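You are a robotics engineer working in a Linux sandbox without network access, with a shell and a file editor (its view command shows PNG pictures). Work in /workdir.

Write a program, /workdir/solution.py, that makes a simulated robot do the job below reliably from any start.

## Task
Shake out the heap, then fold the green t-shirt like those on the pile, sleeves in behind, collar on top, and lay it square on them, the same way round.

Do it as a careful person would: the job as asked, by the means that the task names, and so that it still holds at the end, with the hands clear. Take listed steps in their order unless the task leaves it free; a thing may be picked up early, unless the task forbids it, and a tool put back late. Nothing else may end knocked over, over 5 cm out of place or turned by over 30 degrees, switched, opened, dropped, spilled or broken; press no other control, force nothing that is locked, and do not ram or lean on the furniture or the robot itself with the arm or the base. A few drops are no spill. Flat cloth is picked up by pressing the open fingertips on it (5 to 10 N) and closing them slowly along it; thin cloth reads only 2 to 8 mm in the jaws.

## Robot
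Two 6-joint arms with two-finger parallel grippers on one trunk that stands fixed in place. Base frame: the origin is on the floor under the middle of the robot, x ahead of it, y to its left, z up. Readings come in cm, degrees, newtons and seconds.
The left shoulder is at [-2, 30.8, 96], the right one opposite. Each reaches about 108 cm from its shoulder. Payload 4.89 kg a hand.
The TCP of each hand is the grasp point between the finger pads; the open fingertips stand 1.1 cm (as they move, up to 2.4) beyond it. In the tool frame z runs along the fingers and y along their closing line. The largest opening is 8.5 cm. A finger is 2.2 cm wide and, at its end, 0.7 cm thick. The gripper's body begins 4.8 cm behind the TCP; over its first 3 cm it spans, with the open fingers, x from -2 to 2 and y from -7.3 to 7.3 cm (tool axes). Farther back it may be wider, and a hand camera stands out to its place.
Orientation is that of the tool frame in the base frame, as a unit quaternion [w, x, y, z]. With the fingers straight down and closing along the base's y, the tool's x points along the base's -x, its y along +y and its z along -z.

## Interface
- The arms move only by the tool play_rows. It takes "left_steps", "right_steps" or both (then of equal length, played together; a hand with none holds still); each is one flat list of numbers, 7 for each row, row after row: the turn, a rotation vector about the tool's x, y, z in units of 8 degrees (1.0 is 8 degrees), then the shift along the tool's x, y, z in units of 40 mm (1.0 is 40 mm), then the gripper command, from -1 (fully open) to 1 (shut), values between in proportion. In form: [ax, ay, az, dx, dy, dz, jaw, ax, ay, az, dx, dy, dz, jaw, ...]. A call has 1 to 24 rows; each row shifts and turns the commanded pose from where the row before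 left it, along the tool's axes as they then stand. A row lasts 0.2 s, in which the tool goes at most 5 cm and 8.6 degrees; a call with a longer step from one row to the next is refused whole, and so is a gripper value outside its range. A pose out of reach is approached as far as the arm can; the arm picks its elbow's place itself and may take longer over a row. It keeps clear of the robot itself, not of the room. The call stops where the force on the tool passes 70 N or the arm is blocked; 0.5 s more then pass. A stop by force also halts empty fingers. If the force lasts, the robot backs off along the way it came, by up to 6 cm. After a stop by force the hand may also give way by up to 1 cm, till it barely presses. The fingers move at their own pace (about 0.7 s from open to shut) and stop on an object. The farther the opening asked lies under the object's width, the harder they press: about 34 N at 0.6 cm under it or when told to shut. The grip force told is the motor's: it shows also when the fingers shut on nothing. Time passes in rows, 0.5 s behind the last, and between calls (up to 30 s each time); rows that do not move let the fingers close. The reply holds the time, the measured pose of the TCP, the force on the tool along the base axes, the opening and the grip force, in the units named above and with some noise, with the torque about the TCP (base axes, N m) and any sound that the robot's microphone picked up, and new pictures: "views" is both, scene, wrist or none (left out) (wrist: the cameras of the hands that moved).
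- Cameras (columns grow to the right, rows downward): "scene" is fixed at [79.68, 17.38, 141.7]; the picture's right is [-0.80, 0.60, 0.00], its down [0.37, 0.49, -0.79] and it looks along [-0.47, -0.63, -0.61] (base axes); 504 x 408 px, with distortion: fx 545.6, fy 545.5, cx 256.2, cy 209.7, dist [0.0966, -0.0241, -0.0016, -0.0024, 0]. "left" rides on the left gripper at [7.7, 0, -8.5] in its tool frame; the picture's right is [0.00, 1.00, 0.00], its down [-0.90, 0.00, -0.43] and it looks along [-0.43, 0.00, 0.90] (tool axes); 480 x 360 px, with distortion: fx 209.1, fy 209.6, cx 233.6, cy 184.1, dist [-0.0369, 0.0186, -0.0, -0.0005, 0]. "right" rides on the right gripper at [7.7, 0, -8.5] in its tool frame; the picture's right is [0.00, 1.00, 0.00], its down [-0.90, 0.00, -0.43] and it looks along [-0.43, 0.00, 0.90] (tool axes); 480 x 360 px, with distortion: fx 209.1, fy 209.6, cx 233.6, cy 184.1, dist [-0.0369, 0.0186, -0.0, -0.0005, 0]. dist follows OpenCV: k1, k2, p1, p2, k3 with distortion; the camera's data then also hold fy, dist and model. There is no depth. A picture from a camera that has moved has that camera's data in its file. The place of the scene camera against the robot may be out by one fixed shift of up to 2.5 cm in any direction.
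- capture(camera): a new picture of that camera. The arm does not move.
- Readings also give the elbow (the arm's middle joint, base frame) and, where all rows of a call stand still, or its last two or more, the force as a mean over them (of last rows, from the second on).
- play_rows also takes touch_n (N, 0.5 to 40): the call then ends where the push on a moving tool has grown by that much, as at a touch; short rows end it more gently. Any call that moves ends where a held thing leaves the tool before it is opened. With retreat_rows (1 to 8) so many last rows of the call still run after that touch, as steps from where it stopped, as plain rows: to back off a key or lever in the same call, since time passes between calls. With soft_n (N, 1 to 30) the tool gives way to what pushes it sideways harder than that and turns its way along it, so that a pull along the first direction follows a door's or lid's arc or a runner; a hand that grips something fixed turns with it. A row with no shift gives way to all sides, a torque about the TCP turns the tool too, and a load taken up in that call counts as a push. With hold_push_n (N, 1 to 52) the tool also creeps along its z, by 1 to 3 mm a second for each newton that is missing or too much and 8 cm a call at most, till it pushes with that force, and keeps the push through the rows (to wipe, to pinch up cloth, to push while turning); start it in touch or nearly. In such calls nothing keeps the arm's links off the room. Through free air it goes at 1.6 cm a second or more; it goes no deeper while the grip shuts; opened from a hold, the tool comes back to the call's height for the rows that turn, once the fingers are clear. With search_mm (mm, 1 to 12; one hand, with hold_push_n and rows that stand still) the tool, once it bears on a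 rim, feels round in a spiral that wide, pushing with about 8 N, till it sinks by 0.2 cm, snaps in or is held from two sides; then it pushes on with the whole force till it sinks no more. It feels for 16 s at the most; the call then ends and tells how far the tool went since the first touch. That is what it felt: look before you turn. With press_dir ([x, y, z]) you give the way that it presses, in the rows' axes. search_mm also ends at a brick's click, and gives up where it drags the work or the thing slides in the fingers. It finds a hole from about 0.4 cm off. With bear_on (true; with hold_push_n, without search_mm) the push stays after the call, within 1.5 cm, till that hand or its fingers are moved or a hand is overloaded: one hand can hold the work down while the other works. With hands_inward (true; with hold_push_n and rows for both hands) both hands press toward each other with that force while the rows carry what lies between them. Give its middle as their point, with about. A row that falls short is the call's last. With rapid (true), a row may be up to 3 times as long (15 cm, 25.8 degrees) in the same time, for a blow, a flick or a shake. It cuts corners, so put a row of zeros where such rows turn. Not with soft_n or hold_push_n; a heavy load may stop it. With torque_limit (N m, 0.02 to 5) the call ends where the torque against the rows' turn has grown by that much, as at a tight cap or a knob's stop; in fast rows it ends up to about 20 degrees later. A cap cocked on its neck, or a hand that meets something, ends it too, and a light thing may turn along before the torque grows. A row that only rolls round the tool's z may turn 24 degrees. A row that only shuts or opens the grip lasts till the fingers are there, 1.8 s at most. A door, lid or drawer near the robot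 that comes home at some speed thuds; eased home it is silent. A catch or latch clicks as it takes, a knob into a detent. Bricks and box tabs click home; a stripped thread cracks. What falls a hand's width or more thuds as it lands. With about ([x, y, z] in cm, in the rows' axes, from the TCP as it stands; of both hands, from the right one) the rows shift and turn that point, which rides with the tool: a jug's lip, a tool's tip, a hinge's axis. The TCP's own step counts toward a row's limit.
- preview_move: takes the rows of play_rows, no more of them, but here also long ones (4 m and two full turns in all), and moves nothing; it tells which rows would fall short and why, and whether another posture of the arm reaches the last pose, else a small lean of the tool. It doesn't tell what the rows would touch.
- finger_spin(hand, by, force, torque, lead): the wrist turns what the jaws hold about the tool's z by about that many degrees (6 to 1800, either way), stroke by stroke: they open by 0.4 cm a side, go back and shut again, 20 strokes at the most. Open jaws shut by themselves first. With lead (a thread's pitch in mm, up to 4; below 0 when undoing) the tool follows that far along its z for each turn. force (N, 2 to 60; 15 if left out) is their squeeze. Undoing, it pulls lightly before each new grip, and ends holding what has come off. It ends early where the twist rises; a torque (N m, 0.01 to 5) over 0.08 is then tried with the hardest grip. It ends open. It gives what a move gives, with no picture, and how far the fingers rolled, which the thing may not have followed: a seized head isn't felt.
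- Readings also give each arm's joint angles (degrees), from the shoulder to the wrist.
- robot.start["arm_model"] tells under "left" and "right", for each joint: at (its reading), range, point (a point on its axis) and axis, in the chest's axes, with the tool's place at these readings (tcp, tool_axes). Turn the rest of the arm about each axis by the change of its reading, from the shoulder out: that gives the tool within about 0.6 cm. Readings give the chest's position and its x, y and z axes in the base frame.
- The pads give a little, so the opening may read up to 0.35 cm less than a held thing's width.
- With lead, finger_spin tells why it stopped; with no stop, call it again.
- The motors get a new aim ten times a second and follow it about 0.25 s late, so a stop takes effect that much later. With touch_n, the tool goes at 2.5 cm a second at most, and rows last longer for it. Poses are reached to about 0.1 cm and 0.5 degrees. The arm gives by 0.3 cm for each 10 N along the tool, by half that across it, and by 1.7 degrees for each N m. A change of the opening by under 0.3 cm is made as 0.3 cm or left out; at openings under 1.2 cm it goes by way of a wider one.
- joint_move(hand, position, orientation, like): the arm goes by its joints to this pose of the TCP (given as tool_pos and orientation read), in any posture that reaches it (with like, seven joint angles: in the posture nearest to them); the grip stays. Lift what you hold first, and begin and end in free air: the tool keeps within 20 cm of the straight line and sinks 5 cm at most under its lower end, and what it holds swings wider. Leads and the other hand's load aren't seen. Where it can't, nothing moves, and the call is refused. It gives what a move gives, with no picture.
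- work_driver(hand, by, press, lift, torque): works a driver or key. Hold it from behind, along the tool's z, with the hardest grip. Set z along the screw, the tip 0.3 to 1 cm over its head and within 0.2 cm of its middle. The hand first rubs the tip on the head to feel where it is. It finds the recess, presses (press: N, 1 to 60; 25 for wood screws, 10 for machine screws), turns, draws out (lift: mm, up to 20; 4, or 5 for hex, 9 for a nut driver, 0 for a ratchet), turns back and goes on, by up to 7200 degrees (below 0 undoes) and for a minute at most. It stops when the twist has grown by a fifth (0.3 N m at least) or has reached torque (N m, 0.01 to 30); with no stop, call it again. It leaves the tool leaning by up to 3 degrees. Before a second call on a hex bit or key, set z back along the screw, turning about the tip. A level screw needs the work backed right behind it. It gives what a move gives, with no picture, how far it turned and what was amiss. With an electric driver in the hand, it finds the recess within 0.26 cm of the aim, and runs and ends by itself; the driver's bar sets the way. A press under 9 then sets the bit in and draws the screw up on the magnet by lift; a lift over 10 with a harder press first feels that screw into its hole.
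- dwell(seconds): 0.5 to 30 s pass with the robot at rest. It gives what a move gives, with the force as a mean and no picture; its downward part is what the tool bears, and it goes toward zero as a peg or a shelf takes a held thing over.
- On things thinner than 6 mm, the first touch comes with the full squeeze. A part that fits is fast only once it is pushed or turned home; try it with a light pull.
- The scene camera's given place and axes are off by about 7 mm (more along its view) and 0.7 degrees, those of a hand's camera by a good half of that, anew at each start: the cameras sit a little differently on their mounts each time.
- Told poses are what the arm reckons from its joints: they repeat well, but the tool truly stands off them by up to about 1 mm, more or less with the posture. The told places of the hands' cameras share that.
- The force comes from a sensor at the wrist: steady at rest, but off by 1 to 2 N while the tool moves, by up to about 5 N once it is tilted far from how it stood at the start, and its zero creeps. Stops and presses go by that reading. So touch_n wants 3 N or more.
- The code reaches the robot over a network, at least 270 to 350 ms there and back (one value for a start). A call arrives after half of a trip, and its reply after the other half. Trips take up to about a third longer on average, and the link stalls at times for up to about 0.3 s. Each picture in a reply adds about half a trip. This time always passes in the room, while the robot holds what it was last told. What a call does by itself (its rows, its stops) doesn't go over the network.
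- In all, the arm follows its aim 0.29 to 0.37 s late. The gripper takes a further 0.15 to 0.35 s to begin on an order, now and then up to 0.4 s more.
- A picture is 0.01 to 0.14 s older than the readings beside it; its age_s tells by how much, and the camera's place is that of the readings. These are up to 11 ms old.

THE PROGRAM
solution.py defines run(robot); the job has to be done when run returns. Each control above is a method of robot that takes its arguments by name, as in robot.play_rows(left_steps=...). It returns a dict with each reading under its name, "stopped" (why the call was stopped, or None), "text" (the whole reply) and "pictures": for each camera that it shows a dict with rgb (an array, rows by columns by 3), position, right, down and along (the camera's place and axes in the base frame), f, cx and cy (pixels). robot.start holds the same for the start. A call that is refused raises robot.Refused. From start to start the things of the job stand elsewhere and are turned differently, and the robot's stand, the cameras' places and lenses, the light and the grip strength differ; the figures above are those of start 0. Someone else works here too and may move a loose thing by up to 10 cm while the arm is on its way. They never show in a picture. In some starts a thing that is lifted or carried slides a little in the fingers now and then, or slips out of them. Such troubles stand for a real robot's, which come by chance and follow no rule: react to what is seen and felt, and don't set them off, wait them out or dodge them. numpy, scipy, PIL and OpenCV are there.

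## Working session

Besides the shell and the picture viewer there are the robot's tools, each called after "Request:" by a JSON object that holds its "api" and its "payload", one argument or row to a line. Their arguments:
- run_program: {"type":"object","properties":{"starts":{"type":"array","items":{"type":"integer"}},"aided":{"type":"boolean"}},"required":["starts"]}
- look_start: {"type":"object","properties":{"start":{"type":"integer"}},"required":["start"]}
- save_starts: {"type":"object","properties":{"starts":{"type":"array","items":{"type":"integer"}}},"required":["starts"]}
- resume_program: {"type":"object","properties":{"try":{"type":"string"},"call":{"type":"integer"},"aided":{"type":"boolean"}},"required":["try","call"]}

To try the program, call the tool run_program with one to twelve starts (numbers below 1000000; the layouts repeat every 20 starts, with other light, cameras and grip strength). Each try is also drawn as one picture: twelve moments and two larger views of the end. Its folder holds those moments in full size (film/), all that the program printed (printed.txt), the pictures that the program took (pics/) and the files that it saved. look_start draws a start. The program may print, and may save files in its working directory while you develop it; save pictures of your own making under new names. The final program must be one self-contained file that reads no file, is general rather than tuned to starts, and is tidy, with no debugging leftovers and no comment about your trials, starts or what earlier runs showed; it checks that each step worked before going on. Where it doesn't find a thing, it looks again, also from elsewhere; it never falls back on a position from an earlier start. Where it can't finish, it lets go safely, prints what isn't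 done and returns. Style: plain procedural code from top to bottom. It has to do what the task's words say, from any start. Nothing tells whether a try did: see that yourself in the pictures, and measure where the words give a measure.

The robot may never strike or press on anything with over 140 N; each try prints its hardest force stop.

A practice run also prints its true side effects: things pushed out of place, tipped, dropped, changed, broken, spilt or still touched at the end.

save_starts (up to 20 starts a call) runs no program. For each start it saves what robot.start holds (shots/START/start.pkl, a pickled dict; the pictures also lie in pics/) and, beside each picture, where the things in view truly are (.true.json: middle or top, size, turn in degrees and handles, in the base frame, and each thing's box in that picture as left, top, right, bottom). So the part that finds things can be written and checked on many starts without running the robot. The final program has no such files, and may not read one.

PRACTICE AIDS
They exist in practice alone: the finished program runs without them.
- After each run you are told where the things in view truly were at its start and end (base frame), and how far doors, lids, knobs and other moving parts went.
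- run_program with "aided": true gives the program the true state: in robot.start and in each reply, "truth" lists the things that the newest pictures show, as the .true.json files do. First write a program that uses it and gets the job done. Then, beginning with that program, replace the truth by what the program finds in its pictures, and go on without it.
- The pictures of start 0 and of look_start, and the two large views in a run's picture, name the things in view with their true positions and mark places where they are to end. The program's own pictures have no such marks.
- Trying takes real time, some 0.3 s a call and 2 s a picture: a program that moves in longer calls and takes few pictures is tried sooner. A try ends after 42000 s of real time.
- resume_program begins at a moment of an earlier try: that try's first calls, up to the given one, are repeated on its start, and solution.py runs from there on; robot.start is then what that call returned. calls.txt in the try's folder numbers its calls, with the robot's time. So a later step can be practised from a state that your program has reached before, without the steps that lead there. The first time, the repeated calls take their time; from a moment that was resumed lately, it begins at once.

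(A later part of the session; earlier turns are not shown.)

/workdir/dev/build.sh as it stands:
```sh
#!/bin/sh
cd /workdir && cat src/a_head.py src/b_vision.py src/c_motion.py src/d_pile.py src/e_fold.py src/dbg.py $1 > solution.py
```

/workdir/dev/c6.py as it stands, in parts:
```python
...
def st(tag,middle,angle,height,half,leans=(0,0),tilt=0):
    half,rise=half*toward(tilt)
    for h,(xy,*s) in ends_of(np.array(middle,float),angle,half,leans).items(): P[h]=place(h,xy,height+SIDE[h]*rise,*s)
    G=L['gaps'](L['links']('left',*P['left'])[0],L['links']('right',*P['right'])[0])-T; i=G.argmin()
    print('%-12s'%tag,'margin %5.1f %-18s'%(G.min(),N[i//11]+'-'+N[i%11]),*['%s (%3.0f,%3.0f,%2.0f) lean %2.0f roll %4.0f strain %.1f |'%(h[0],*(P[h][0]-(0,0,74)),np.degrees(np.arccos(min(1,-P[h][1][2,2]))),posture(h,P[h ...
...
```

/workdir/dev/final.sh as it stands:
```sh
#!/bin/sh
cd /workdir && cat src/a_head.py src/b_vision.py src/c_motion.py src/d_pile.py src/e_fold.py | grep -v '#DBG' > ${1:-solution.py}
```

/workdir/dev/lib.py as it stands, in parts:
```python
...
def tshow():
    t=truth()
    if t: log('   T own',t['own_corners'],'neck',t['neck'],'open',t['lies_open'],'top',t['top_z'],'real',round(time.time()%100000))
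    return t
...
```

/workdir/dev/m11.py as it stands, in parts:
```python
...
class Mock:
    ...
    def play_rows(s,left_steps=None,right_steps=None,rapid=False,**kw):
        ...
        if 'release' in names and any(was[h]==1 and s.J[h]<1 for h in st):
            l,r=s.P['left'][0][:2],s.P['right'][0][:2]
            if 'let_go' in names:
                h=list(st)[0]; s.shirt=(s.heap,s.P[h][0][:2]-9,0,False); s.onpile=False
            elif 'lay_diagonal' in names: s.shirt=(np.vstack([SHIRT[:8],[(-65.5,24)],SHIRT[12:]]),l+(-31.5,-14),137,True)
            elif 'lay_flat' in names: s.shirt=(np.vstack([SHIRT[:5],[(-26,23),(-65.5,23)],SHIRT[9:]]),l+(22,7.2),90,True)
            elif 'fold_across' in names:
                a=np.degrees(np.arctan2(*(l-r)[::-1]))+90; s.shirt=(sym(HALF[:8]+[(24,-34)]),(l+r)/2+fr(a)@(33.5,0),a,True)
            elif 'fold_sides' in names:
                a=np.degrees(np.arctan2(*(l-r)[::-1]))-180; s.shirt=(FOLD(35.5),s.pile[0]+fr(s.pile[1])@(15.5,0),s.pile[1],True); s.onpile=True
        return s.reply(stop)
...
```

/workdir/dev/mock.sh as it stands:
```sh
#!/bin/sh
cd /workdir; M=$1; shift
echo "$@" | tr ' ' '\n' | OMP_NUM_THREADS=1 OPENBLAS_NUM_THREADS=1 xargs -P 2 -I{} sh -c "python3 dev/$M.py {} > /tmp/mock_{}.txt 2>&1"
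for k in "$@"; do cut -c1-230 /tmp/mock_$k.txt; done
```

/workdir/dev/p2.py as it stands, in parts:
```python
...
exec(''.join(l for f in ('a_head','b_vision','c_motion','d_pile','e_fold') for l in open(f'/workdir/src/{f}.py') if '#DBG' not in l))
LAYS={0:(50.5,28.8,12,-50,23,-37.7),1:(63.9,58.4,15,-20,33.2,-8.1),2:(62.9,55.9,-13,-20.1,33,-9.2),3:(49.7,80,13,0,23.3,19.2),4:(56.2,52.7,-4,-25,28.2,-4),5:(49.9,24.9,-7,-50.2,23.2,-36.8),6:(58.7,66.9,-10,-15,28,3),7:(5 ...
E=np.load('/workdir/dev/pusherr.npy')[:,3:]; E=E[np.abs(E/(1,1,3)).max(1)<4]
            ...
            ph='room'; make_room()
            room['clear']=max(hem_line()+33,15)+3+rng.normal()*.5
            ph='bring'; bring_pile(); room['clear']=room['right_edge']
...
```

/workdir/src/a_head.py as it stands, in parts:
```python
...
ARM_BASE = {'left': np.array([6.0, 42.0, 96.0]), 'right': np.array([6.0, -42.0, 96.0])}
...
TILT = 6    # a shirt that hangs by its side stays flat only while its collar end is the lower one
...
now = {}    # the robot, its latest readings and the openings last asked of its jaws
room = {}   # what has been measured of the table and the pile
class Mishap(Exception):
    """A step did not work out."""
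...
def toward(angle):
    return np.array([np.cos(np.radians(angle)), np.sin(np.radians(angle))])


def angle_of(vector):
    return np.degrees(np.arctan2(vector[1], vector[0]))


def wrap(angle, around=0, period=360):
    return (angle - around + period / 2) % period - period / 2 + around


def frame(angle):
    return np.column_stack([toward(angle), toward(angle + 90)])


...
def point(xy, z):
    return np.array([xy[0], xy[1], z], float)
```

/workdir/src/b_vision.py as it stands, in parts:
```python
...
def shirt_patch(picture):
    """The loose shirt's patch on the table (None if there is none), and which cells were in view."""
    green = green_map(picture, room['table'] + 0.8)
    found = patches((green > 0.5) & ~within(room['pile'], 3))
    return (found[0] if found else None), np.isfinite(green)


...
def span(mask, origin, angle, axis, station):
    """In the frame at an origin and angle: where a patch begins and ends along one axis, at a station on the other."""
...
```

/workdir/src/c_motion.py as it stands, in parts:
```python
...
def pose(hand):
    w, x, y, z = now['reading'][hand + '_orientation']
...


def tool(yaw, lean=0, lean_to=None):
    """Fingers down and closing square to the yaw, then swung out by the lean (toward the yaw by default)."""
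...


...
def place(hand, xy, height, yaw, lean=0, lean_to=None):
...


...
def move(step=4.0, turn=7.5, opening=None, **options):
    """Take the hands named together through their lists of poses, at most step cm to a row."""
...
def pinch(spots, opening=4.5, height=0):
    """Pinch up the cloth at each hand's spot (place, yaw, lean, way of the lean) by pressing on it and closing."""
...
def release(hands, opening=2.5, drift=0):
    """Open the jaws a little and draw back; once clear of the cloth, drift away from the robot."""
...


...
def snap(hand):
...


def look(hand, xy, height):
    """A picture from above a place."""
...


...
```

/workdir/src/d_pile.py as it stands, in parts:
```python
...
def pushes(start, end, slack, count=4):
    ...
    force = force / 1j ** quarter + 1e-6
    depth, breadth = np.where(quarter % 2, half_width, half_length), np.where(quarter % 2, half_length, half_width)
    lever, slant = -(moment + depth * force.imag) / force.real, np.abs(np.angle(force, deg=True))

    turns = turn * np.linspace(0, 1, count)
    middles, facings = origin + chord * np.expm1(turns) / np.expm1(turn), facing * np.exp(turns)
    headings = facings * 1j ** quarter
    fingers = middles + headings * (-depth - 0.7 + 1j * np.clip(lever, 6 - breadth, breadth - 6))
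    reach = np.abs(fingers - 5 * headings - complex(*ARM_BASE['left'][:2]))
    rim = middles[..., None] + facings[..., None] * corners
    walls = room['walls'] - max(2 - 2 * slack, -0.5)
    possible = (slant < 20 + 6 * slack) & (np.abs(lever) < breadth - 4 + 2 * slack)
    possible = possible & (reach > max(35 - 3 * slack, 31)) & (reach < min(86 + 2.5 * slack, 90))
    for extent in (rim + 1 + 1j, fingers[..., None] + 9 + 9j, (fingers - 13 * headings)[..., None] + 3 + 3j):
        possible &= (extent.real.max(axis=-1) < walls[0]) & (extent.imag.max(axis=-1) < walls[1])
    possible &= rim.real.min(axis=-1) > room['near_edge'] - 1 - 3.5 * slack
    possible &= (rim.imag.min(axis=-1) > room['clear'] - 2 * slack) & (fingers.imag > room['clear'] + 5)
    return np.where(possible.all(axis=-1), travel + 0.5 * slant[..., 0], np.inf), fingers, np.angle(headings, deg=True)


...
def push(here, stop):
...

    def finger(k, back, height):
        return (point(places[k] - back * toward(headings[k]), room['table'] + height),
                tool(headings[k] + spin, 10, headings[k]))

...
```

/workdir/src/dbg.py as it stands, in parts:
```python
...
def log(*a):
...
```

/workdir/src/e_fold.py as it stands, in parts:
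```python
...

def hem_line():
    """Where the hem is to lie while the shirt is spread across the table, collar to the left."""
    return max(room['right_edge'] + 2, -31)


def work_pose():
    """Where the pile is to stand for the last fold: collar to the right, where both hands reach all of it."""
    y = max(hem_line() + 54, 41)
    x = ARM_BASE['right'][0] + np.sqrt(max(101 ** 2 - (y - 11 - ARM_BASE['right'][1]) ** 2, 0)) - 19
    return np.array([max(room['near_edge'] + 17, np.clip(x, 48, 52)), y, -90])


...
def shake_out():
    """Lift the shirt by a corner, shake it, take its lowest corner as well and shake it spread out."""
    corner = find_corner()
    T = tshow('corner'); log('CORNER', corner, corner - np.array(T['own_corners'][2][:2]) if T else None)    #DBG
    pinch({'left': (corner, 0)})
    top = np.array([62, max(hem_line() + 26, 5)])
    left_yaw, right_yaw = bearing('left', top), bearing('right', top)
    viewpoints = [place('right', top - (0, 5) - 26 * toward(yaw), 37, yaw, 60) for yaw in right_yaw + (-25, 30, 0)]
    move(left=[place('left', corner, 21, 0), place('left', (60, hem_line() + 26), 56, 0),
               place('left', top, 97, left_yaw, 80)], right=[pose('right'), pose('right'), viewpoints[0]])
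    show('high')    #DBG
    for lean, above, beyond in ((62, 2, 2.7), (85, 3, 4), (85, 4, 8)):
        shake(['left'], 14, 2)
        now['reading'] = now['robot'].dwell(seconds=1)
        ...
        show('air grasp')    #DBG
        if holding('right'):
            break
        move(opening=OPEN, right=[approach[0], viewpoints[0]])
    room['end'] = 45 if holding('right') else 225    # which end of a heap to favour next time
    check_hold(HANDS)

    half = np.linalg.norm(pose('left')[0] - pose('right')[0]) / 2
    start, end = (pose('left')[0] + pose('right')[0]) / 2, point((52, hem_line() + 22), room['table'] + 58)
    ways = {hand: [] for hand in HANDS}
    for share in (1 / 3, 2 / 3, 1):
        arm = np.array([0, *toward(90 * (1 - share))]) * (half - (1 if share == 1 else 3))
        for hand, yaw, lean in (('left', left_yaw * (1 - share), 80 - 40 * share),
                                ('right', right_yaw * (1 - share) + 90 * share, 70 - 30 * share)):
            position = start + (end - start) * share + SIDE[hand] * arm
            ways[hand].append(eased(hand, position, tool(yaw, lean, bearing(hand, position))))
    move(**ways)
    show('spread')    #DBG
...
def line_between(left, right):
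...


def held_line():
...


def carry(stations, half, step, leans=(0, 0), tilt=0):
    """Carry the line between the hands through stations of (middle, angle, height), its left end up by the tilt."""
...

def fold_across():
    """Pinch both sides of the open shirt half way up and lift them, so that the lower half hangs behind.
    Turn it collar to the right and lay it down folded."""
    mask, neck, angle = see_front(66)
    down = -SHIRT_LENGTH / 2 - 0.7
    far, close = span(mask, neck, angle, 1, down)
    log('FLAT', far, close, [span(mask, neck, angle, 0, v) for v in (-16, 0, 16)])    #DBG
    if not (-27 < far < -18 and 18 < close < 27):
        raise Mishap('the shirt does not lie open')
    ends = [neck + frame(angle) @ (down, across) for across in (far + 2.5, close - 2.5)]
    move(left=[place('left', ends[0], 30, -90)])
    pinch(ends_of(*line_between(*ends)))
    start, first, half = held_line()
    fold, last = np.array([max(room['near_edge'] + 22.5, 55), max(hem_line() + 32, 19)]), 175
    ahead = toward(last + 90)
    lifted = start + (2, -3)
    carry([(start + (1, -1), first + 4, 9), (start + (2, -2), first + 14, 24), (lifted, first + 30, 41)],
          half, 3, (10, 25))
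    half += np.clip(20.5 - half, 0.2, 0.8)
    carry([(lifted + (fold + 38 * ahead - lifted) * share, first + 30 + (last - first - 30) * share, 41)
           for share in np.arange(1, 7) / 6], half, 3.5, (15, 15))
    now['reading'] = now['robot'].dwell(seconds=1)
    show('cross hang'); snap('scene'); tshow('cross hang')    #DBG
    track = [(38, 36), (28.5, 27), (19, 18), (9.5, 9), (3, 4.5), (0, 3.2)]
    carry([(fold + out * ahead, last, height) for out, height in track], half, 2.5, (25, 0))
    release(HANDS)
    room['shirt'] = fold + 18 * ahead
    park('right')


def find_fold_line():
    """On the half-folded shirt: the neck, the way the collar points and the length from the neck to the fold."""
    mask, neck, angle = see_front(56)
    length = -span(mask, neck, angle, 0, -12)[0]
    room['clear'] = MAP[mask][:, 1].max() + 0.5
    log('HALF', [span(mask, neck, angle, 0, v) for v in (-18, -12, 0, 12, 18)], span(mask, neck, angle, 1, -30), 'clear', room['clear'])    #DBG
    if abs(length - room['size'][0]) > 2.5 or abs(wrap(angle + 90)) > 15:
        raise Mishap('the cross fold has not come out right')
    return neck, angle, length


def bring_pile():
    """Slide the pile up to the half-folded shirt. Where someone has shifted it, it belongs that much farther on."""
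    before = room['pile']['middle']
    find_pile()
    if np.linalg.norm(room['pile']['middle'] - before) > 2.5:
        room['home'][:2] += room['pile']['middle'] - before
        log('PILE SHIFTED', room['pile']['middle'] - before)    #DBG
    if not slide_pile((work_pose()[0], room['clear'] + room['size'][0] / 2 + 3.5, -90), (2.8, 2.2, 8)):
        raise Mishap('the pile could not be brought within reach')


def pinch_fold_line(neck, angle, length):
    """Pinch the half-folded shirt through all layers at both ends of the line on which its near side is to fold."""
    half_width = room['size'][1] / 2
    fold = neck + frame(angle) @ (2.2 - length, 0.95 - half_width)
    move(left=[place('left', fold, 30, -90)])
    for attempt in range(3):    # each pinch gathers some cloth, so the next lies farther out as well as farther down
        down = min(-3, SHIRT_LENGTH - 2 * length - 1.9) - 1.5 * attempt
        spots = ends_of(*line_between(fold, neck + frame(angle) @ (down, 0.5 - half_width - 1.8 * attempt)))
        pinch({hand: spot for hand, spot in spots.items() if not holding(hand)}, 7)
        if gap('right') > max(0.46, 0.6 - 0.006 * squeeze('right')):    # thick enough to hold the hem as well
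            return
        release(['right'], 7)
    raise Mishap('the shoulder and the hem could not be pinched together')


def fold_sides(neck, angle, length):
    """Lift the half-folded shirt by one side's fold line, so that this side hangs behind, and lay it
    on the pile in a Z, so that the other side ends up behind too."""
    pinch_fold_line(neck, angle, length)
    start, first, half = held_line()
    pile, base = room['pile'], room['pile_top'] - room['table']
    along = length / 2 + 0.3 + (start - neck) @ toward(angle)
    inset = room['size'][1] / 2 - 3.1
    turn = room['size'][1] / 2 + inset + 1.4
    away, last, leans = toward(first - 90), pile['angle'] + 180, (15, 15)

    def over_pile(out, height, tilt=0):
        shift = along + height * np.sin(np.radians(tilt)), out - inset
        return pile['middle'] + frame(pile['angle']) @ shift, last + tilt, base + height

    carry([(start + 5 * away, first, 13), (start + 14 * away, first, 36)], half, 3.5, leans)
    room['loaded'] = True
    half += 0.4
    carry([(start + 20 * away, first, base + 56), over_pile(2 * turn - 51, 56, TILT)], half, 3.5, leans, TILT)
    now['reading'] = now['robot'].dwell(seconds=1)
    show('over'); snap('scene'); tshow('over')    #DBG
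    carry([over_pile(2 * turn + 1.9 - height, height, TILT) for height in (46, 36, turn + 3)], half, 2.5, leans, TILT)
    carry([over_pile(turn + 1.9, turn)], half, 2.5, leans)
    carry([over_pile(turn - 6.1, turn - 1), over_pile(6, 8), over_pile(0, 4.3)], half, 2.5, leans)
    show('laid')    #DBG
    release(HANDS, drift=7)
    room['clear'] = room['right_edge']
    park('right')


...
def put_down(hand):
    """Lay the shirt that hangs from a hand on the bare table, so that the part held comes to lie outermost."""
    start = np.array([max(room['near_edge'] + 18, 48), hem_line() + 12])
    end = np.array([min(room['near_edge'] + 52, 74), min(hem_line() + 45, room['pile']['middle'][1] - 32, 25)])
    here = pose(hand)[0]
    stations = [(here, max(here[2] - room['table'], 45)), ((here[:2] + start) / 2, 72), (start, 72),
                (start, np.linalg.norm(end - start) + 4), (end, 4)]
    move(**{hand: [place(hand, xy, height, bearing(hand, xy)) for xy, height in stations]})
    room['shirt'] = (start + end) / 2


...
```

```bash
cd /workdir; cat > dev/c7.py <<'E'
import sys; sys.path.insert(0,'/workdir/dev')
exec(open('/workdir/dev/c6.py').read().split("if __name__")[0])
for y in (38,40):
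    s=np.array([57.,y]); st('x pinch',s,0,8,19.5); st('x pinch',s,0,2.7,19.5)
    for d,a,h in (((1,-1),4,9),((2,-2),14,24),((2,-3),30,41)): st('lift',s+d,a,h,19.5,(10,25))
fold,last=np.array((72,44.)),114; ah=toward(last+90); l=s+(2,-3)
for k in range(1,7): st('turn',l+(fold+38*ah-l)*k/6,30+(last-30)*k/6,41,20.3,(15,15))
for o,h in ((38,36),(19,18),(0,3.2)): st('lay',fold+o*ah,last,h,20.3,(25,0))
neck=fold+31.5*ah; a=last+93; m,f,hf=line_between(neck+frame(a)@(-32.3,-12.7),neck+frame(a)@(-5.4,-13.2)); print(neck,m,f,hf)
st('pinch',m,f,8,hf); st('pinch',m,f,2.7,hf); aw=toward(f-90)
for o,h in ((5,13),(10,24),(14,36)): st('lift',m+o*aw,f,h,hf,(15,15))
end=np.array([74,30.]); aw=toward(-60)
for o,h in ((22,48),(22,22),(10,11),(0,3.2)): st('rest',end+o*aw,30,h,hf,(15,15))
st('repinch',end,30,2.7,hf)
for o,h in ((5,13),(14,36),(20,61)): st('lift',end+o*aw,30,h,hf,(15,15))
hi=end+20*aw; ov=np.array([38.6,47])
for k in range(1,7): st('over',hi+(ov-hi)*k/6,30+66*k/6,61,hf,(15,15),6)
for x,h in ((45,51),(55,41),(66,30.5)): st('z',(x,53),90,h,hf,(15,15))
E
python3 dev/c7.py 2>&1 | tail -42
```

```text
x pinch      margin   2.9 upper-w2           l ( 76, 38, 8) lean  0 roll -161 strain 0.0 | r ( 38, 38, 8) lean  0 roll  -45 strain 0.0 |
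x pinch      margin   4.6 upper-w2           l ( 76, 38, 3) lean  0 roll -161 strain 0.0 | r ( 38, 38, 3) lean  0 roll  -45 strain 0.0 |
lift         margin   7.9 upper-hand         l ( 77, 38, 9) lean 10 roll -164 strain 0.0 | r ( 39, 36, 9) lean 25 roll  -42 strain 0.0 |
lift         margin   4.0 elbow-hand         l ( 78, 41,24) lean  7 roll -165 strain 0.0 | r ( 40, 31,24) lean 25 roll  -39 strain 0.0 |
lift         margin   4.9 elbow-knuckles     l ( 76, 45,41) lean  4 roll -165 strain 0.0 | r ( 42, 25,41) lean 25 roll  -19 strain 0.0 |
x pinch      margin   2.6 upper-w2           l ( 76, 40, 8) lean  0 roll -162 strain 0.0 | r ( 38, 40, 8) lean  0 roll  -45 strain 0.0 |
x pinch      margin   4.4 upper-w2           l ( 76, 40, 3) lean  0 roll -162 strain 0.0 | r ( 38, 40, 3) lean  0 roll  -45 strain 0.0 |
lift         margin   7.2 upper-hand         l ( 77, 40, 9) lean  7 roll -165 strain 0.0 | r ( 39, 38, 9) lean 25 roll  -42 strain 0.0 |
lift         margin   2.0 elbow-hand         l ( 78, 43,24) lean  5 roll -165 strain 0.0 | r ( 40, 33,24) lean 25 roll  -40 strain 0.0 |
lift         margin   2.8 elbow-knuckles     l ( 76, 47,41) lean  3 roll -165 strain 0.0 | r ( 42, 27,41) lean 25 roll  -20 strain 0.0 |
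turn         margin   9.5 upper-knuckles     l ( 70, 50,41) lean 15 roll -161 strain 0.0 | r ( 41, 21,41) lean 15 roll   -4 strain 0.0 |
turn         margin  15.0 upper-knuckles     l ( 63, 51,41) lean 15 roll -151 strain 0.0 | r ( 41, 17,41) lean 15 roll   13 strain 0.0 |
turn         margin  19.6 upper-knuckles     l ( 54, 52,41) lean 15 roll -143 strain 0.0 | r ( 42, 13,41) lean 15 roll   30 strain 0.0 |
turn         margin  23.3 upper-knuckles     l ( 46, 52,41) lean 15 roll -135 strain 0.0 | r ( 43, 11,41) lean 15 roll   46 strain 0.0 |
turn         margin  25.4 elbow-w2           l ( 37, 50,41) lean 15 roll -128 strain 0.0 | r ( 44, 10,41) lean 15 roll   62 strain 0.0 |
turn         margin  23.6 elbow-elbow        l ( 29, 47,41) lean 15 roll -124 strain 0.0 | r ( 46, 10,41) lean 15 roll   77 strain 0.0 |
lay          margin  19.0 elbow-w2           l ( 29, 47,36) lean 25 roll -131 strain 0.0 | r ( 46, 10,36) lean  0 roll   73 strain 0.0 |
lay          margin  30.9 upper-elbow        l ( 46, 55,18) lean 25 roll -115 strain 0.0 | r ( 63, 18,18) lean  0 roll   77 strain 0.0 |
lay          margin  26.4 shoulder-elbow     l ( 64, 63, 3) lean 25 roll -109 strain 0.0 | r ( 80, 25, 3) lean 28 roll   79 strain 0.0 |
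[43.22331808 31.18779574] [54.13961409 51.28405115] 25.935145306541045 13.452323219429422
pinch        margin   5.8 w2-w2              l ( 66, 57, 8) lean  9 roll -165 strain 0.0 | r ( 42, 45, 8) lean 12 roll  -32 strain 0.0 |
pinch        margin   7.6 w2-w2              l ( 66, 57, 3) lean  9 roll -165 strain 0.0 | r ( 42, 45, 3) lean 11 roll  -34 strain 0.0 |
lift         margin   8.5 w2-w2              l ( 68, 53,13) lean  3 roll -165 strain 0.0 | r ( 44, 41,13) lean 15 roll  -30 strain 0.0 |
lift         margin   8.9 elbow-hand         l ( 71, 48,24) lean 15 roll -165 strain 0.0 | r ( 46, 36,24) lean 15 roll  -27 strain 0.0 |
lift         margin   9.6 elbow-w2           l ( 72, 45,36) lean 15 roll -162 strain 0.0 | r ( 48, 33,36) lean 15 roll  -24 strain 0.0 |
rest         margin  12.7 w2-knuckles        l ( 97, 18,48) lean 41 roll -134 strain 0.0 | r ( 73,  4,48) lean 22 roll    9 strain 0.0 |
rest         margin  15.8 w2-hand            l ( 97, 18,22) lean 22 roll -147 strain 0.0 | r ( 73,  4,22) lean 15 roll    8 strain 0.0 |
rest         margin  16.2 w2-hand            l ( 91, 28,11) lean 15 roll -154 strain 0.0 | r ( 67, 15,11) lean 15 roll   -1 strain 0.0 |
rest         margin  15.2 w2-w2              l ( 86, 37, 3) lean 15 roll -161 strain 0.0 | r ( 62, 23, 3) lean 15 roll   -8 strain 0.0 |
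repinch      margin   5.5 w2-w2              l ( 86, 37, 3) lean  0 roll -156 strain 0.0 | r ( 62, 23, 3) lean  0 roll  -10 strain 0.0 |
lift         margin  15.7 w2-hand            l ( 88, 32,13) lean 15 roll -157 strain 0.0 | r ( 65, 19,13) lean 15 roll   -4 strain 0.0 |
lift         margin  15.0 w2-hand            l ( 93, 25,36) lean 22 roll -152 strain 0.0 | r ( 69, 11,36) lean 15 roll    2 strain 0.0 |
lift         margin  14.0 w2-knuckles        l ( 96, 19,61) lean 56 roll -133 strain 0.0 | r ( 72,  6,61) lean 36 roll    7 strain 0.0 |
over         margin  18.5 hand-hand          l ( 87, 27,62) lean 40 roll -130 strain 0.0 | r ( 66, 10,60) lean 31 roll   13 strain 0.0 |
over         margin  20.0 hand-hand          l ( 77, 35,62) lean 30 roll -142 strain 0.0 | r ( 61, 14,60) lean 28 roll   20 strain 0.0 |
over         margin  16.9 elbow-knuckles     l ( 67, 42,62) lean 16 roll -136 strain 0.0 | r ( 55, 18,60) lean 27 roll   25 strain 0.0 |
over         margin  14.2 elbow-knuckles     l ( 57, 48,62) lean 15 roll -135 strain 0.0 | r ( 50, 23,60) lean 27 roll   30 strain 0.0 |
over         margin  12.2 elbow-knuckles     l ( 47, 55,62) lean 15 roll -138 strain 0.0 | r ( 45, 28,60) lean 31 roll   36 strain 0.0 |
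over         margin   6.5 elbow-knuckles     l ( 37, 60,62) lean 15 roll -143 strain 0.0 | r ( 40, 34,60) lean 34 roll   41 strain 0.0 |
z            margin  10.8 elbow-hand         l ( 45, 66,51) lean 15 roll -145 strain 0.0 | r ( 45, 40,51) lean 37 roll   35 strain 0.0 |
z            margin  16.8 elbow-hand         l ( 55, 66,41) lean 15 roll -136 strain 0.0 | r ( 55, 40,41) lean 35 roll   40 strain 0.0 |
z            margin  20.0 fingers-fingers    l ( 66, 66,30) lean 15 roll -129 strain 0.0 | r ( 66, 40,30) lean 44 roll   43 strain 0.0 |
```

```bash
cd /workdir; python3 - <<'E'
import re
def sub(f,a,b):
    s=open(f).read(); assert s.count(a)==1,(f,a,s.count(a)); open(f,'w').write(s.replace(a,b))
f='src/e_fold.py'
sub(f,'''def hem_line():
    """Where the hem is to lie while the shirt is spread across the table, collar to the left."""
    return max(room['right_edge'] + 2, -31)
''','''def cramped():
    """Whether the table begins so far to the left that the right hand reaches either the shirt or the pile."""
    return room['right_edge'] > 4


def hem_line():
    """Where the hem is to lie while the shirt is spread across the table, collar to the left."""
    return np.clip(room['right_edge'] + 2, -31, 6)
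''')
sub(f,'''    y = max(hem_line() + 54, 41)
''','''    if cramped():
        return np.array([max(room['near_edge'] + 14, 48), max(room['right_edge'] + 32, 45), -90])
    y = max(hem_line() + 54, 41)
''')
sub(f,'''    start, end = (pose('left')[0] + pose('right')[0]) / 2, point((52, hem_line() + 22), room['table'] + 58)
''','''    start = (pose('left')[0] + pose('right')[0]) / 2
    end = np.array([52, max(hem_line() + 22, room['right_edge'] + 17), room['table'] + 58])
''')
sub(f,'''def fold_across():
''','''def fold_pose():
    """Where the cross fold is to lie: its middle and the angle from the right hand to the left."""
    if cramped():
        return np.array([72, room['right_edge'] + 24]), 114
    return np.array([max(room['near_edge'] + 22.5, 55), max(hem_line() + 32, 19)]), 175


def fold_across():
''')
sub(f,'''    fold, last = np.array([max(room['near_edge'] + 22.5, 55), max(hem_line() + 32, 19)]), 175
''','''    fold, last = fold_pose()
''')
sub(f,"abs(wrap(angle + 90)) > 15:","abs(wrap(angle - fold_pose()[1] - 95)) > 15:")
sub(f,'''    """Pinch the half-folded shirt through all layers at both ends of the line on which its near side is to fold."""
''','''    """Pinch the half-folded shirt through all layers at both ends of the line on which its near side is to fold.
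    Gives how far the middle between the hands lies from the shirt's middle, toward the collar."""
''')
sub(f,'''    # thick enough to hold the hem as well
            return
''','''    # thick enough to hold the hem as well
            return length / 2 + 0.3 + (held_line()[0] - neck) @ toward(angle)
''')
sub(f,'''def fold_sides(neck, angle, length):
''','''def set_aside():
    """Hang the held shirt over the table's end, out of the pile's way. Only the right hand keeps its hold."""
    start, first, half = held_line()
    end, last = np.array([work_pose()[0] + 25, room['right_edge'] + 10]), 30
    lift = [(start + out * toward(first - 90), first, height) for out, height in ((5, 13), (14, 36))]
    lay = [(end + out * toward(last - 90), last, height) for out, height in ((22, 48), (22, 22), (0, 3.2))]
    carry(lift + lay, half, 3, (15, 15))
    release(['left'])
    room['shirt'], room['clear'] = end + half * toward(last), work_pose()[1] - 21


def take_up(half):
    """Pinch the shirt that was set aside with the left hand again, at the end of its folded edge."""
    hold = pose('right')[0][:2]
    angle = angle_of(room['shirt'] - hold)
    mask, _ = shirt_patch(look('left', room['shirt'], 42))
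    if mask is None:
        raise Mishap('the shirt is no longer where it was')
    edge = span(mask, hold, angle, 1, 2 * half - 3)[1]
    end = span(mask, hold, angle, 0, edge - 5)[1]
    tshow('aside'); snap('scene'); log('ASIDE', edge, end, 2 * half)    #DBG
    if abs(end - 2.2 - 2 * half) > 4:
        raise Mishap('the shirt does not lie as it was set aside')
    spot = hold + frame(angle) @ (end - 2.2, edge - 1.9)
    move(left=[place('left', spot, 30, -90)])
    pinch({'left': (spot, angle + 180)}, 5.5)


def fold_sides(along):
''')
sub(f,'''    pinch_fold_line(neck, angle, length)
    start, first, half = held_line()
''','''    start, first, half = held_line()
''')
sub(f,'''    along = length / 2 + 0.3 + (start - neck) @ toward(angle)
''','')
sub(f,'''    carry([(start + 20 * away, first, base + 56), over_pile(2 * turn - 51, 56, TILT)], half, 3.5, leans, TILT)
''','''    raised, (over, heading, top) = start + 20 * away, over_pile(2 * turn - 51, 56, TILT)
    shares = np.linspace(0, 1, 2 + int(abs(heading - first) / 25))
    carry([(raised + (over - raised) * share, first + (heading - first) * share, top) for share in shares],
          half, 3.5, leans, TILT)
''')
sub(f,'''    bring_pile()
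    fold_sides(*fold_line)
''','''    if cramped():
        along, half = pinch_fold_line(*fold_line), held_line()[2]
        set_aside()
        bring_pile()
        take_up(half)
    else:
        bring_pile()
        along = pinch_fold_line(*fold_line)
    fold_sides(along)
''')
sub(f,'''    here = pose(hand)[0]
    stations =''','''    if cramped():
        start = end = np.array([76, room['right_edge'] + 12]) + (hand == 'left') * np.array([14, 10])
    here = pose(hand)[0]
    stations =''')
f='src/d_pile.py'
sub(f,'''    reach = np.abs(fingers - 5 * headings - complex(*ARM_BASE['left'][:2]))
''','''    reach, upright = (np.abs(fingers - back * headings - complex(*ARM_BASE['left'][:2])) for back in (5, 0.8))
''')
sub(f,'''    possible = possible & (reach > max(35 - 3 * slack, 31)) & (reach < min(86 + 2.5 * slack, 90))
''','''    possible = possible & (reach > max(35 - 3 * slack, 31)) & (reach < 86 + 4 * slack)
    possible &= np.minimum(reach, upright) < min(86 + 2.5 * slack, 90)
''')
sub(f,'''
    def finger(k, back, height):''','''    lean = 10 * (np.linalg.norm(places[0] - 5 * toward(headings[0]) - ARM_BASE['left'][:2]) < 89)

    def finger(k, back, height):''')
sub(f,"tool(headings[k] + spin, 10, headings[k]))","tool(headings[k] + spin, lean, headings[k]))")
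f='dev/p2.py'
sub(f,"18:(50.4","17:(60.3,98.1,-10,20,35,36.8),18:(50.4")
sub(f,"room['clear']=max(hem_line()+33,15)+3+rng.normal()*.5","room['clear']=work_pose()[1]-21 if cramped() else fold_pose()[0][1]+3+rng.normal()*.5")
E
OMP_NUM_THREADS=1 timeout 550 python3 dev/p2.py 20 17
```

```text
17 {} pushes 6.8 max 10 overhang 4.8 0.4s
```

```bash
cd /workdir; export OMP_NUM_THREADS=1; (timeout 550 python3 dev/p2.py 200 17 &  timeout 550 python3 dev/p2.py 40 3 11 16 13 15 1 6 0 5; wait)
```

```text
3 {} pushes 7.0 max 12 overhang 3.2 0.3s
11 {} pushes 5.7 max 9 overhang 0.5 0.1s
16 {} pushes 6.7 max 9 overhang 3.7 0.3s
13 {} pushes 7.0 max 10 overhang 2.8 0.3s
15 {} pushes 6.8 max 10 overhang 2.4 0.2s
1 {} pushes 5.8 max 9 overhang 1.2 0.1s
6 {} pushes 6.8 max 10 overhang 3.5 0.5s
0 {} pushes 6.3 max 9 overhang 0.5 0.4s
5 {} pushes 5.4 max 8 overhang 0.0 0.1s
    17 room [ 60.3  98.5 -10.2] [ 74.9  92.5 -14.9] 2
17 {'room': 1} pushes 6.9 max 11 overhang 7.4 0.5s
```

```bash
cd /workdir; python3 - <<'E'
f='dev/m11.py'; s=open(f).read()
a="            elif 'fold_sides' in names:"
b="""            elif 'set_aside' in names:
                a=np.degrees(np.arctan2(*(l-r)[::-1])); s.shirt=(np.array([(2.2,3),(-32,3),(-32,-8),(2.2,-25)]),l,a,False)
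"""
open(f,'w').write(s.replace(a,b+a))
E
cp solution.py /tmp/solution_keep.py; dev/build.sh; dev/mock.sh m11 17 3; cat /tmp/m17/log.txt | cut -c1-220 | grep -v "^  pile" | head -70
```

```text
  start 17 [('fold_across', 903), ('pinch', 455)] {'clear': ((1.8), 'upper', 'w2')}
  start 17 [('fold_across', 903), ('pinch', 457)] {'clear': ((3.8), 'upper', 'w2')}
17 t 375 111 [] 6
  start 3 [('fold_across', 903), ('pinch', 455)] {'clear': ((2.4), 'upper', 'w2')}
3 t 347 103 [] 6
felt t 17.2 | l [59.89, 98.18, 82.49] F[0.0, 0.0, 0.0] gap 8.5 g 0 j -28.5 | r [50.11, -23.0, 131.3] F[0.0, 0.0, 0.0] gap 8.5 g 0 j 37.1
felt t 26.9 | l [66.94, 70.05, 75.1] F[0.0, 0.0, 0.0] gap 8.5 g 0 j -28.5 | r [50.11, -23.0, 131.3] F[0.0, 0.0, 0.0] gap 8.5 g 0 j 37.1
SURVEY {'table': 74.0, 'walls': array([115.03, 173.03]), 'right_edge': 20.03, 'loaded': False, 'end': 45, 'pile': {'middle': array([60.05, 98.27]), 'angle': np.float64(-10.00381414426356), 'size': array([34.86, 28.61]), 
PUSH from [ 60.05  98.27 -10.  ] to [ 49.03  96.   -90.  ] via [ 75.  86. -30.]
down t 45.3 | l [38.72, 112.24, 75.35] F[0.0, 0.0, 0.0] gap 8.5 g 0 j -28.5 | r [48.0, -35.0, 116.0] F[0.0, 0.0, 0.0] gap 8.5 g 0 j 37.1
pushed t 48.8 | l [62.77, 104.67, 75.35] F[0.0, 0.0, 0.0] gap 8.5 g 0 j -28.5 | r [48.0, -35.0, 116.0] F[0.0, 0.0, 0.0] gap 8.5 g 0 j 37.1
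PUSH from [ 75.81  86.37 -30.63] to [ 49.03  96.   -90.  ] via [ 50.03  96.   -93.  ]
down t 64.5 | l [90.85, 65.78, 75.35] F[0.0, 0.0, 0.0] gap 8.5 g 0 j -28.5 | r [48.0, -35.0, 116.0] F[0.0, 0.0, 0.0] gap 8.5 g 0 j 37.1
pushed t 73.3 | l [38.94, 76.62, 75.35] F[0.0, 0.0, 0.0] gap 8.5 g 0 j -28.5 | r [48.0, -35.0, 116.0] F[0.0, 0.0, 0.0] gap 8.5 g 0 j 37.1
CORNER [85.58 45.65] None
pinched t 92.5 | l [85.52, 45.65, 77.3] F[0.0, 0.0, 0.0] gap 0.6 g 30 j -28.5 | r [48.0, -35.0, 116.0] F[0.0, 0.0, 0.0] gap 8.5 g 0 j 37.1
high t 100.3 | l [62.0, 32.0, 171.0] F[0.0, 0.0, 0.0] gap 0.6 g 30 j -28.5 | r [39.01, 14.84, 111.0] F[0.0, 0.0, 0.0] gap 8.5 g 0 j 37.1
TIP [61.5 23.  94.5] None
air grasp t 115.8 | l [62.0, 32.0, 171.0] F[0.0, 0.0, 0.0] gap 0.6 g 30 j -28.5 | r [62.94, 24.9, 95.23] F[0.0, 0.0, 0.0] gap 0.6 g 30 j 37.1
spread t 120.1 | l [52.0, 74.08, 132.0] F[0.0, 0.0, 0.0] gap 0.6 g 30 j -28.5 | r [52.0, -0.02, 132.0] F[0.0, 0.0, 0.0] gap 0.6 g 30 j 37.1
DIAG [51.76 59.94] 137.67 1 1.0 None
pinched t 140.6 | l [42.56, 39.25, 77.3] F[0.0, 0.0, 0.0] gap 0.6 g 30 j -28.5 | r [83.73, -0.02, 84.0] F[0.0, 0.0, 0.0] gap 0.6 g 30 j 37.1
side hold t 146.6 | l [70.0, 64.5, 138.0] F[0.0, 0.0, 0.0] gap 0.6 g 30 j -28.5 | r [70.0, 7.0, 138.0] F[0.0, 0.0, 0.0] gap 0.6 g 30 j 37.1
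out 55
FRONT (array([60.03, 71.7 ]), 90.0) None None
FLAT -24.72 23.03 [(np.float64(-65.94550402208392), np.float64(-1.6955040220839228)), (np.float64(-65.69550402208392), np.float64(0.30449597791607635)), (np.float64(-65.69550402208392), np.float64(-1.6955040220839246))]
pinched t 174.7 | l [82.3, 38.27, 77.3] F[0.0, 0.0, 0.0] gap 0.6 g 30 j -28.5 | r [39.44, 38.23, 77.3] F[0.0, 0.0, 0.0] gap 0.6 g 30 j 37.1
cross hang t 185.4 | l [28.49, 48.34, 115.0] F[0.0, 0.0, 0.0] gap 0.6 g 30 j -28.5 | r [46.09, 8.82, 115.0] F[0.0, 0.0, 0.0] gap 0.6 g 30 j 37.1
FRONT (array([41.39, 30.4 ]), np.float64(-155.99937562254274)) None None
HALF [(np.float64(-34.16227240934581), np.float64(-2.8386474124796153)), (np.float64(-34.18400672424075), np.float64(-0.09310787354517698)), (np.float64(-34.17581261867944), np.float64(0.3452059663840111)), (np.float64(-
pinched t 216.9 | l [65.58, 54.96, 77.21] F[0.0, 0.0, 0.0] gap 0.6 g 30 j -28.5 | r [39.74, 44.58, 77.26] F[0.0, 0.0, 0.0] gap 0.6 g 30 j 37.1
PUSH from [ 49.43  94.98 -93.02] to [ 49.03  51.96 -90.  ] via [ 49.03  51.96 -90.  ]
down t 244.2 | l [49.88, 118.42, 75.35] F[0.0, 0.0, 0.0] gap 8.5 g 0 j -28.5 | r [61.96, 23.07, 77.2] F[0.0, 0.0, 0.0] gap 0.6 g 30 j 37.1
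pushed t 249.9 | l [48.25, 71.89, 75.35] F[0.0, 0.0, 0.0] gap 8.5 g 0 j -28.5 | r [61.96, 23.07, 77.2] F[0.0, 0.0, 0.0] gap 0.6 g 30 j 37.1
ASIDE 3.13 30.22 27.85
pinched t 269.5 | l [85.67, 38.18, 77.3] F[0.0, 0.0, 0.0] gap 0.6 g 30 j -28.5 | r [61.96, 23.07, 77.2] F[0.0, 0.0, 0.0] gap 0.6 g 30 j 37.1
over t 282.3 | l [38.74, 60.6, 135.82] F[0.0, 0.0, 0.0] gap 0.6 g 30 j -28.5 | r [41.75, 32.0, 132.8] F[0.0, 0.0, 0.0] gap 0.6 g 30 j 37.1
laid t 292.6 | l [37.42, 66.61, 82.61] F[0.0, 0.0, 0.0] gap 0.6 g 30 j -28.5 | r [37.42, 37.69, 82.61] F[0.0, 0.0, 0.0] gap 0.6 g 30 j 37.1
STACK (array([48.35, 33.59]), np.float64(-90.45721614819765)) None None
   neck [ 0.35 -0.28] turn -0.46 out [-0.69 -0.32] [0.94 0.07] rough 0.0
PUSH from [ 48.62  51.37 -90.  ] to [ 60.05  98.27 -10.  ] via [ 63.  89. -90.]
down t 318.0 | l [41.28, 27.94, 75.35] F[0.0, 0.0, 0.0] gap 8.5 g 0 j -28.5 | r [48.0, -35.0, 116.0] F[0.0, 0.0, 0.0] gap 8.5 g 0 j 37.1
pushed t 323.7 | l [55.65, 69.07, 75.35] F[0.0, 0.0, 0.0] gap 8.5 g 0 j -28.5 | r [48.0, -35.0, 116.0] F[0.0, 0.0, 0.0] gap 8.5 g 0 j 37.1
PUSH from [ 63.33  88.02 -89.06] to [ 60.05  98.27 -10.  ] via [ 63  56 -20]
down t 337.9 | l [53.76, 111.3, 75.35] F[0.0, 0.0, 0.0] gap 8.5 g 0 j -28.5 | r [48.0, -35.0, 116.0] F[0.0, 0.0, 0.0] gap 8.5 g 0 j 37.1
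pushed t 346.7 | l [41.13, 54.18, 75.35] F[0.0, 0.0, 0.0] gap 8.5 g 0 j -28.5 | r [48.0, -35.0, 116.0] F[0.0, 0.0, 0.0] gap 8.5 g 0 j 37.1
PUSH from [ 60.69  56.56 -19.08] to [ 60.05  98.27 -10.  ] via [ 60.05  98.27 -10.  ]
down t 359.5 | l [59.25, 35.62, 75.35] F[0.0, 0.0, 0.0] gap 8.5 g 0 j -28.5 | r [48.0, -35.0, 116.0] F[0.0, 0.0, 0.0] gap 8.5 g 0 j 37.1
pushed t 365.2 | l [62.54, 80.81, 75.35] F[0.0, 0.0, 0.0] gap 8.5 g 0 j -28.5 | r [48.0, -35.0, 116.0] F[0.0, 0.0, 0.0] gap 8.5 g 0 j 37.1
END t 374.9 | l [48.0, 62.0, 116.0] F[0.0, 0.0, 0.0] gap 8.5 g 0 j -28.5 | r [48.0, -35.0, 116.0] F[0.0, 0.0, 0.0] gap 8.5 g 0 j 37.1
```

```bash
cd /workdir; python3 - <<'E'
def sub(f,a,b):
    s=open(f).read(); assert s.count(a)==1,(f,a,s.count(a)); open(f,'w').write(s.replace(a,b))
f='src/e_fold.py'
sub(f,"top = np.array([62, max(hem_line() + 26, 5)])","top = np.array([62, np.clip(room['right_edge'] + 28, 5, 40)])")
sub(f,"    spot = hold + frame(angle) @ (end - 2.2, edge - 1.9)\n","    spot = hold + frame(angle) @ (end - 2.2, edge - now['variant'][0])\n")
sub(f,"pinch({'left': (spot, angle + 180)}, 5.5)","pinch({'left': (spot, angle + 180)}, now['variant'][1])")
E
cat > dev/e17.py <<'E'

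PATIENCE = 200
_run = run
def run(robot):
    now['variant'] = [(1.9, 5.5), (1.0, 4.5), (2.8, 7)][int(robot.start['pictures']['left']['rgb'].sum()) % 3]
    log('VARIANT', now['variant'])
    _run(robot)
E
dev/build.sh dev/e17.py; dev/mock.sh m11 17 3 0 11 16 13
```

```text
  start 17 [('fold_across', 903), ('pinch', 455)] {'clear': ((1.7), 'upper', 'w2')}
  start 17 [('fold_across', 903), ('pinch', 457)] {'clear': ((3.8), 'upper', 'w2')}
17 t 375 111 [] 6
  start 3 [('fold_across', 903), ('pinch', 455)] {'clear': ((2.4), 'upper', 'w2')}
3 t 347 103 [] 6
0 t 342 102 [] 6
  start 11 [('outcome', 1060), ('lay_flat', 867)] {'wall': ((1.6), 'right', 'fingers')}
  start 11 [('fold_across', 903), ('pinch', 455)] {'clear': ((3.9), 'upper', 'w2')}
11 t 323 97 [] 5
  start 16 [('fold_across', 903), ('pinch', 455)] {'clear': ((3.0), 'elbow', 'hand')}
  start 16 [('outcome', 1060), ('fold_across', 916)] {'clear': ((3.9), 'hand', 'elbow')}
16 t 360 107 [] 7
  start 13 [('outcome', 1060), ('fold_across', 916)] {'clear': ((3.9), 'hand', 'elbow')}
13 t 336 101 [] 6
```

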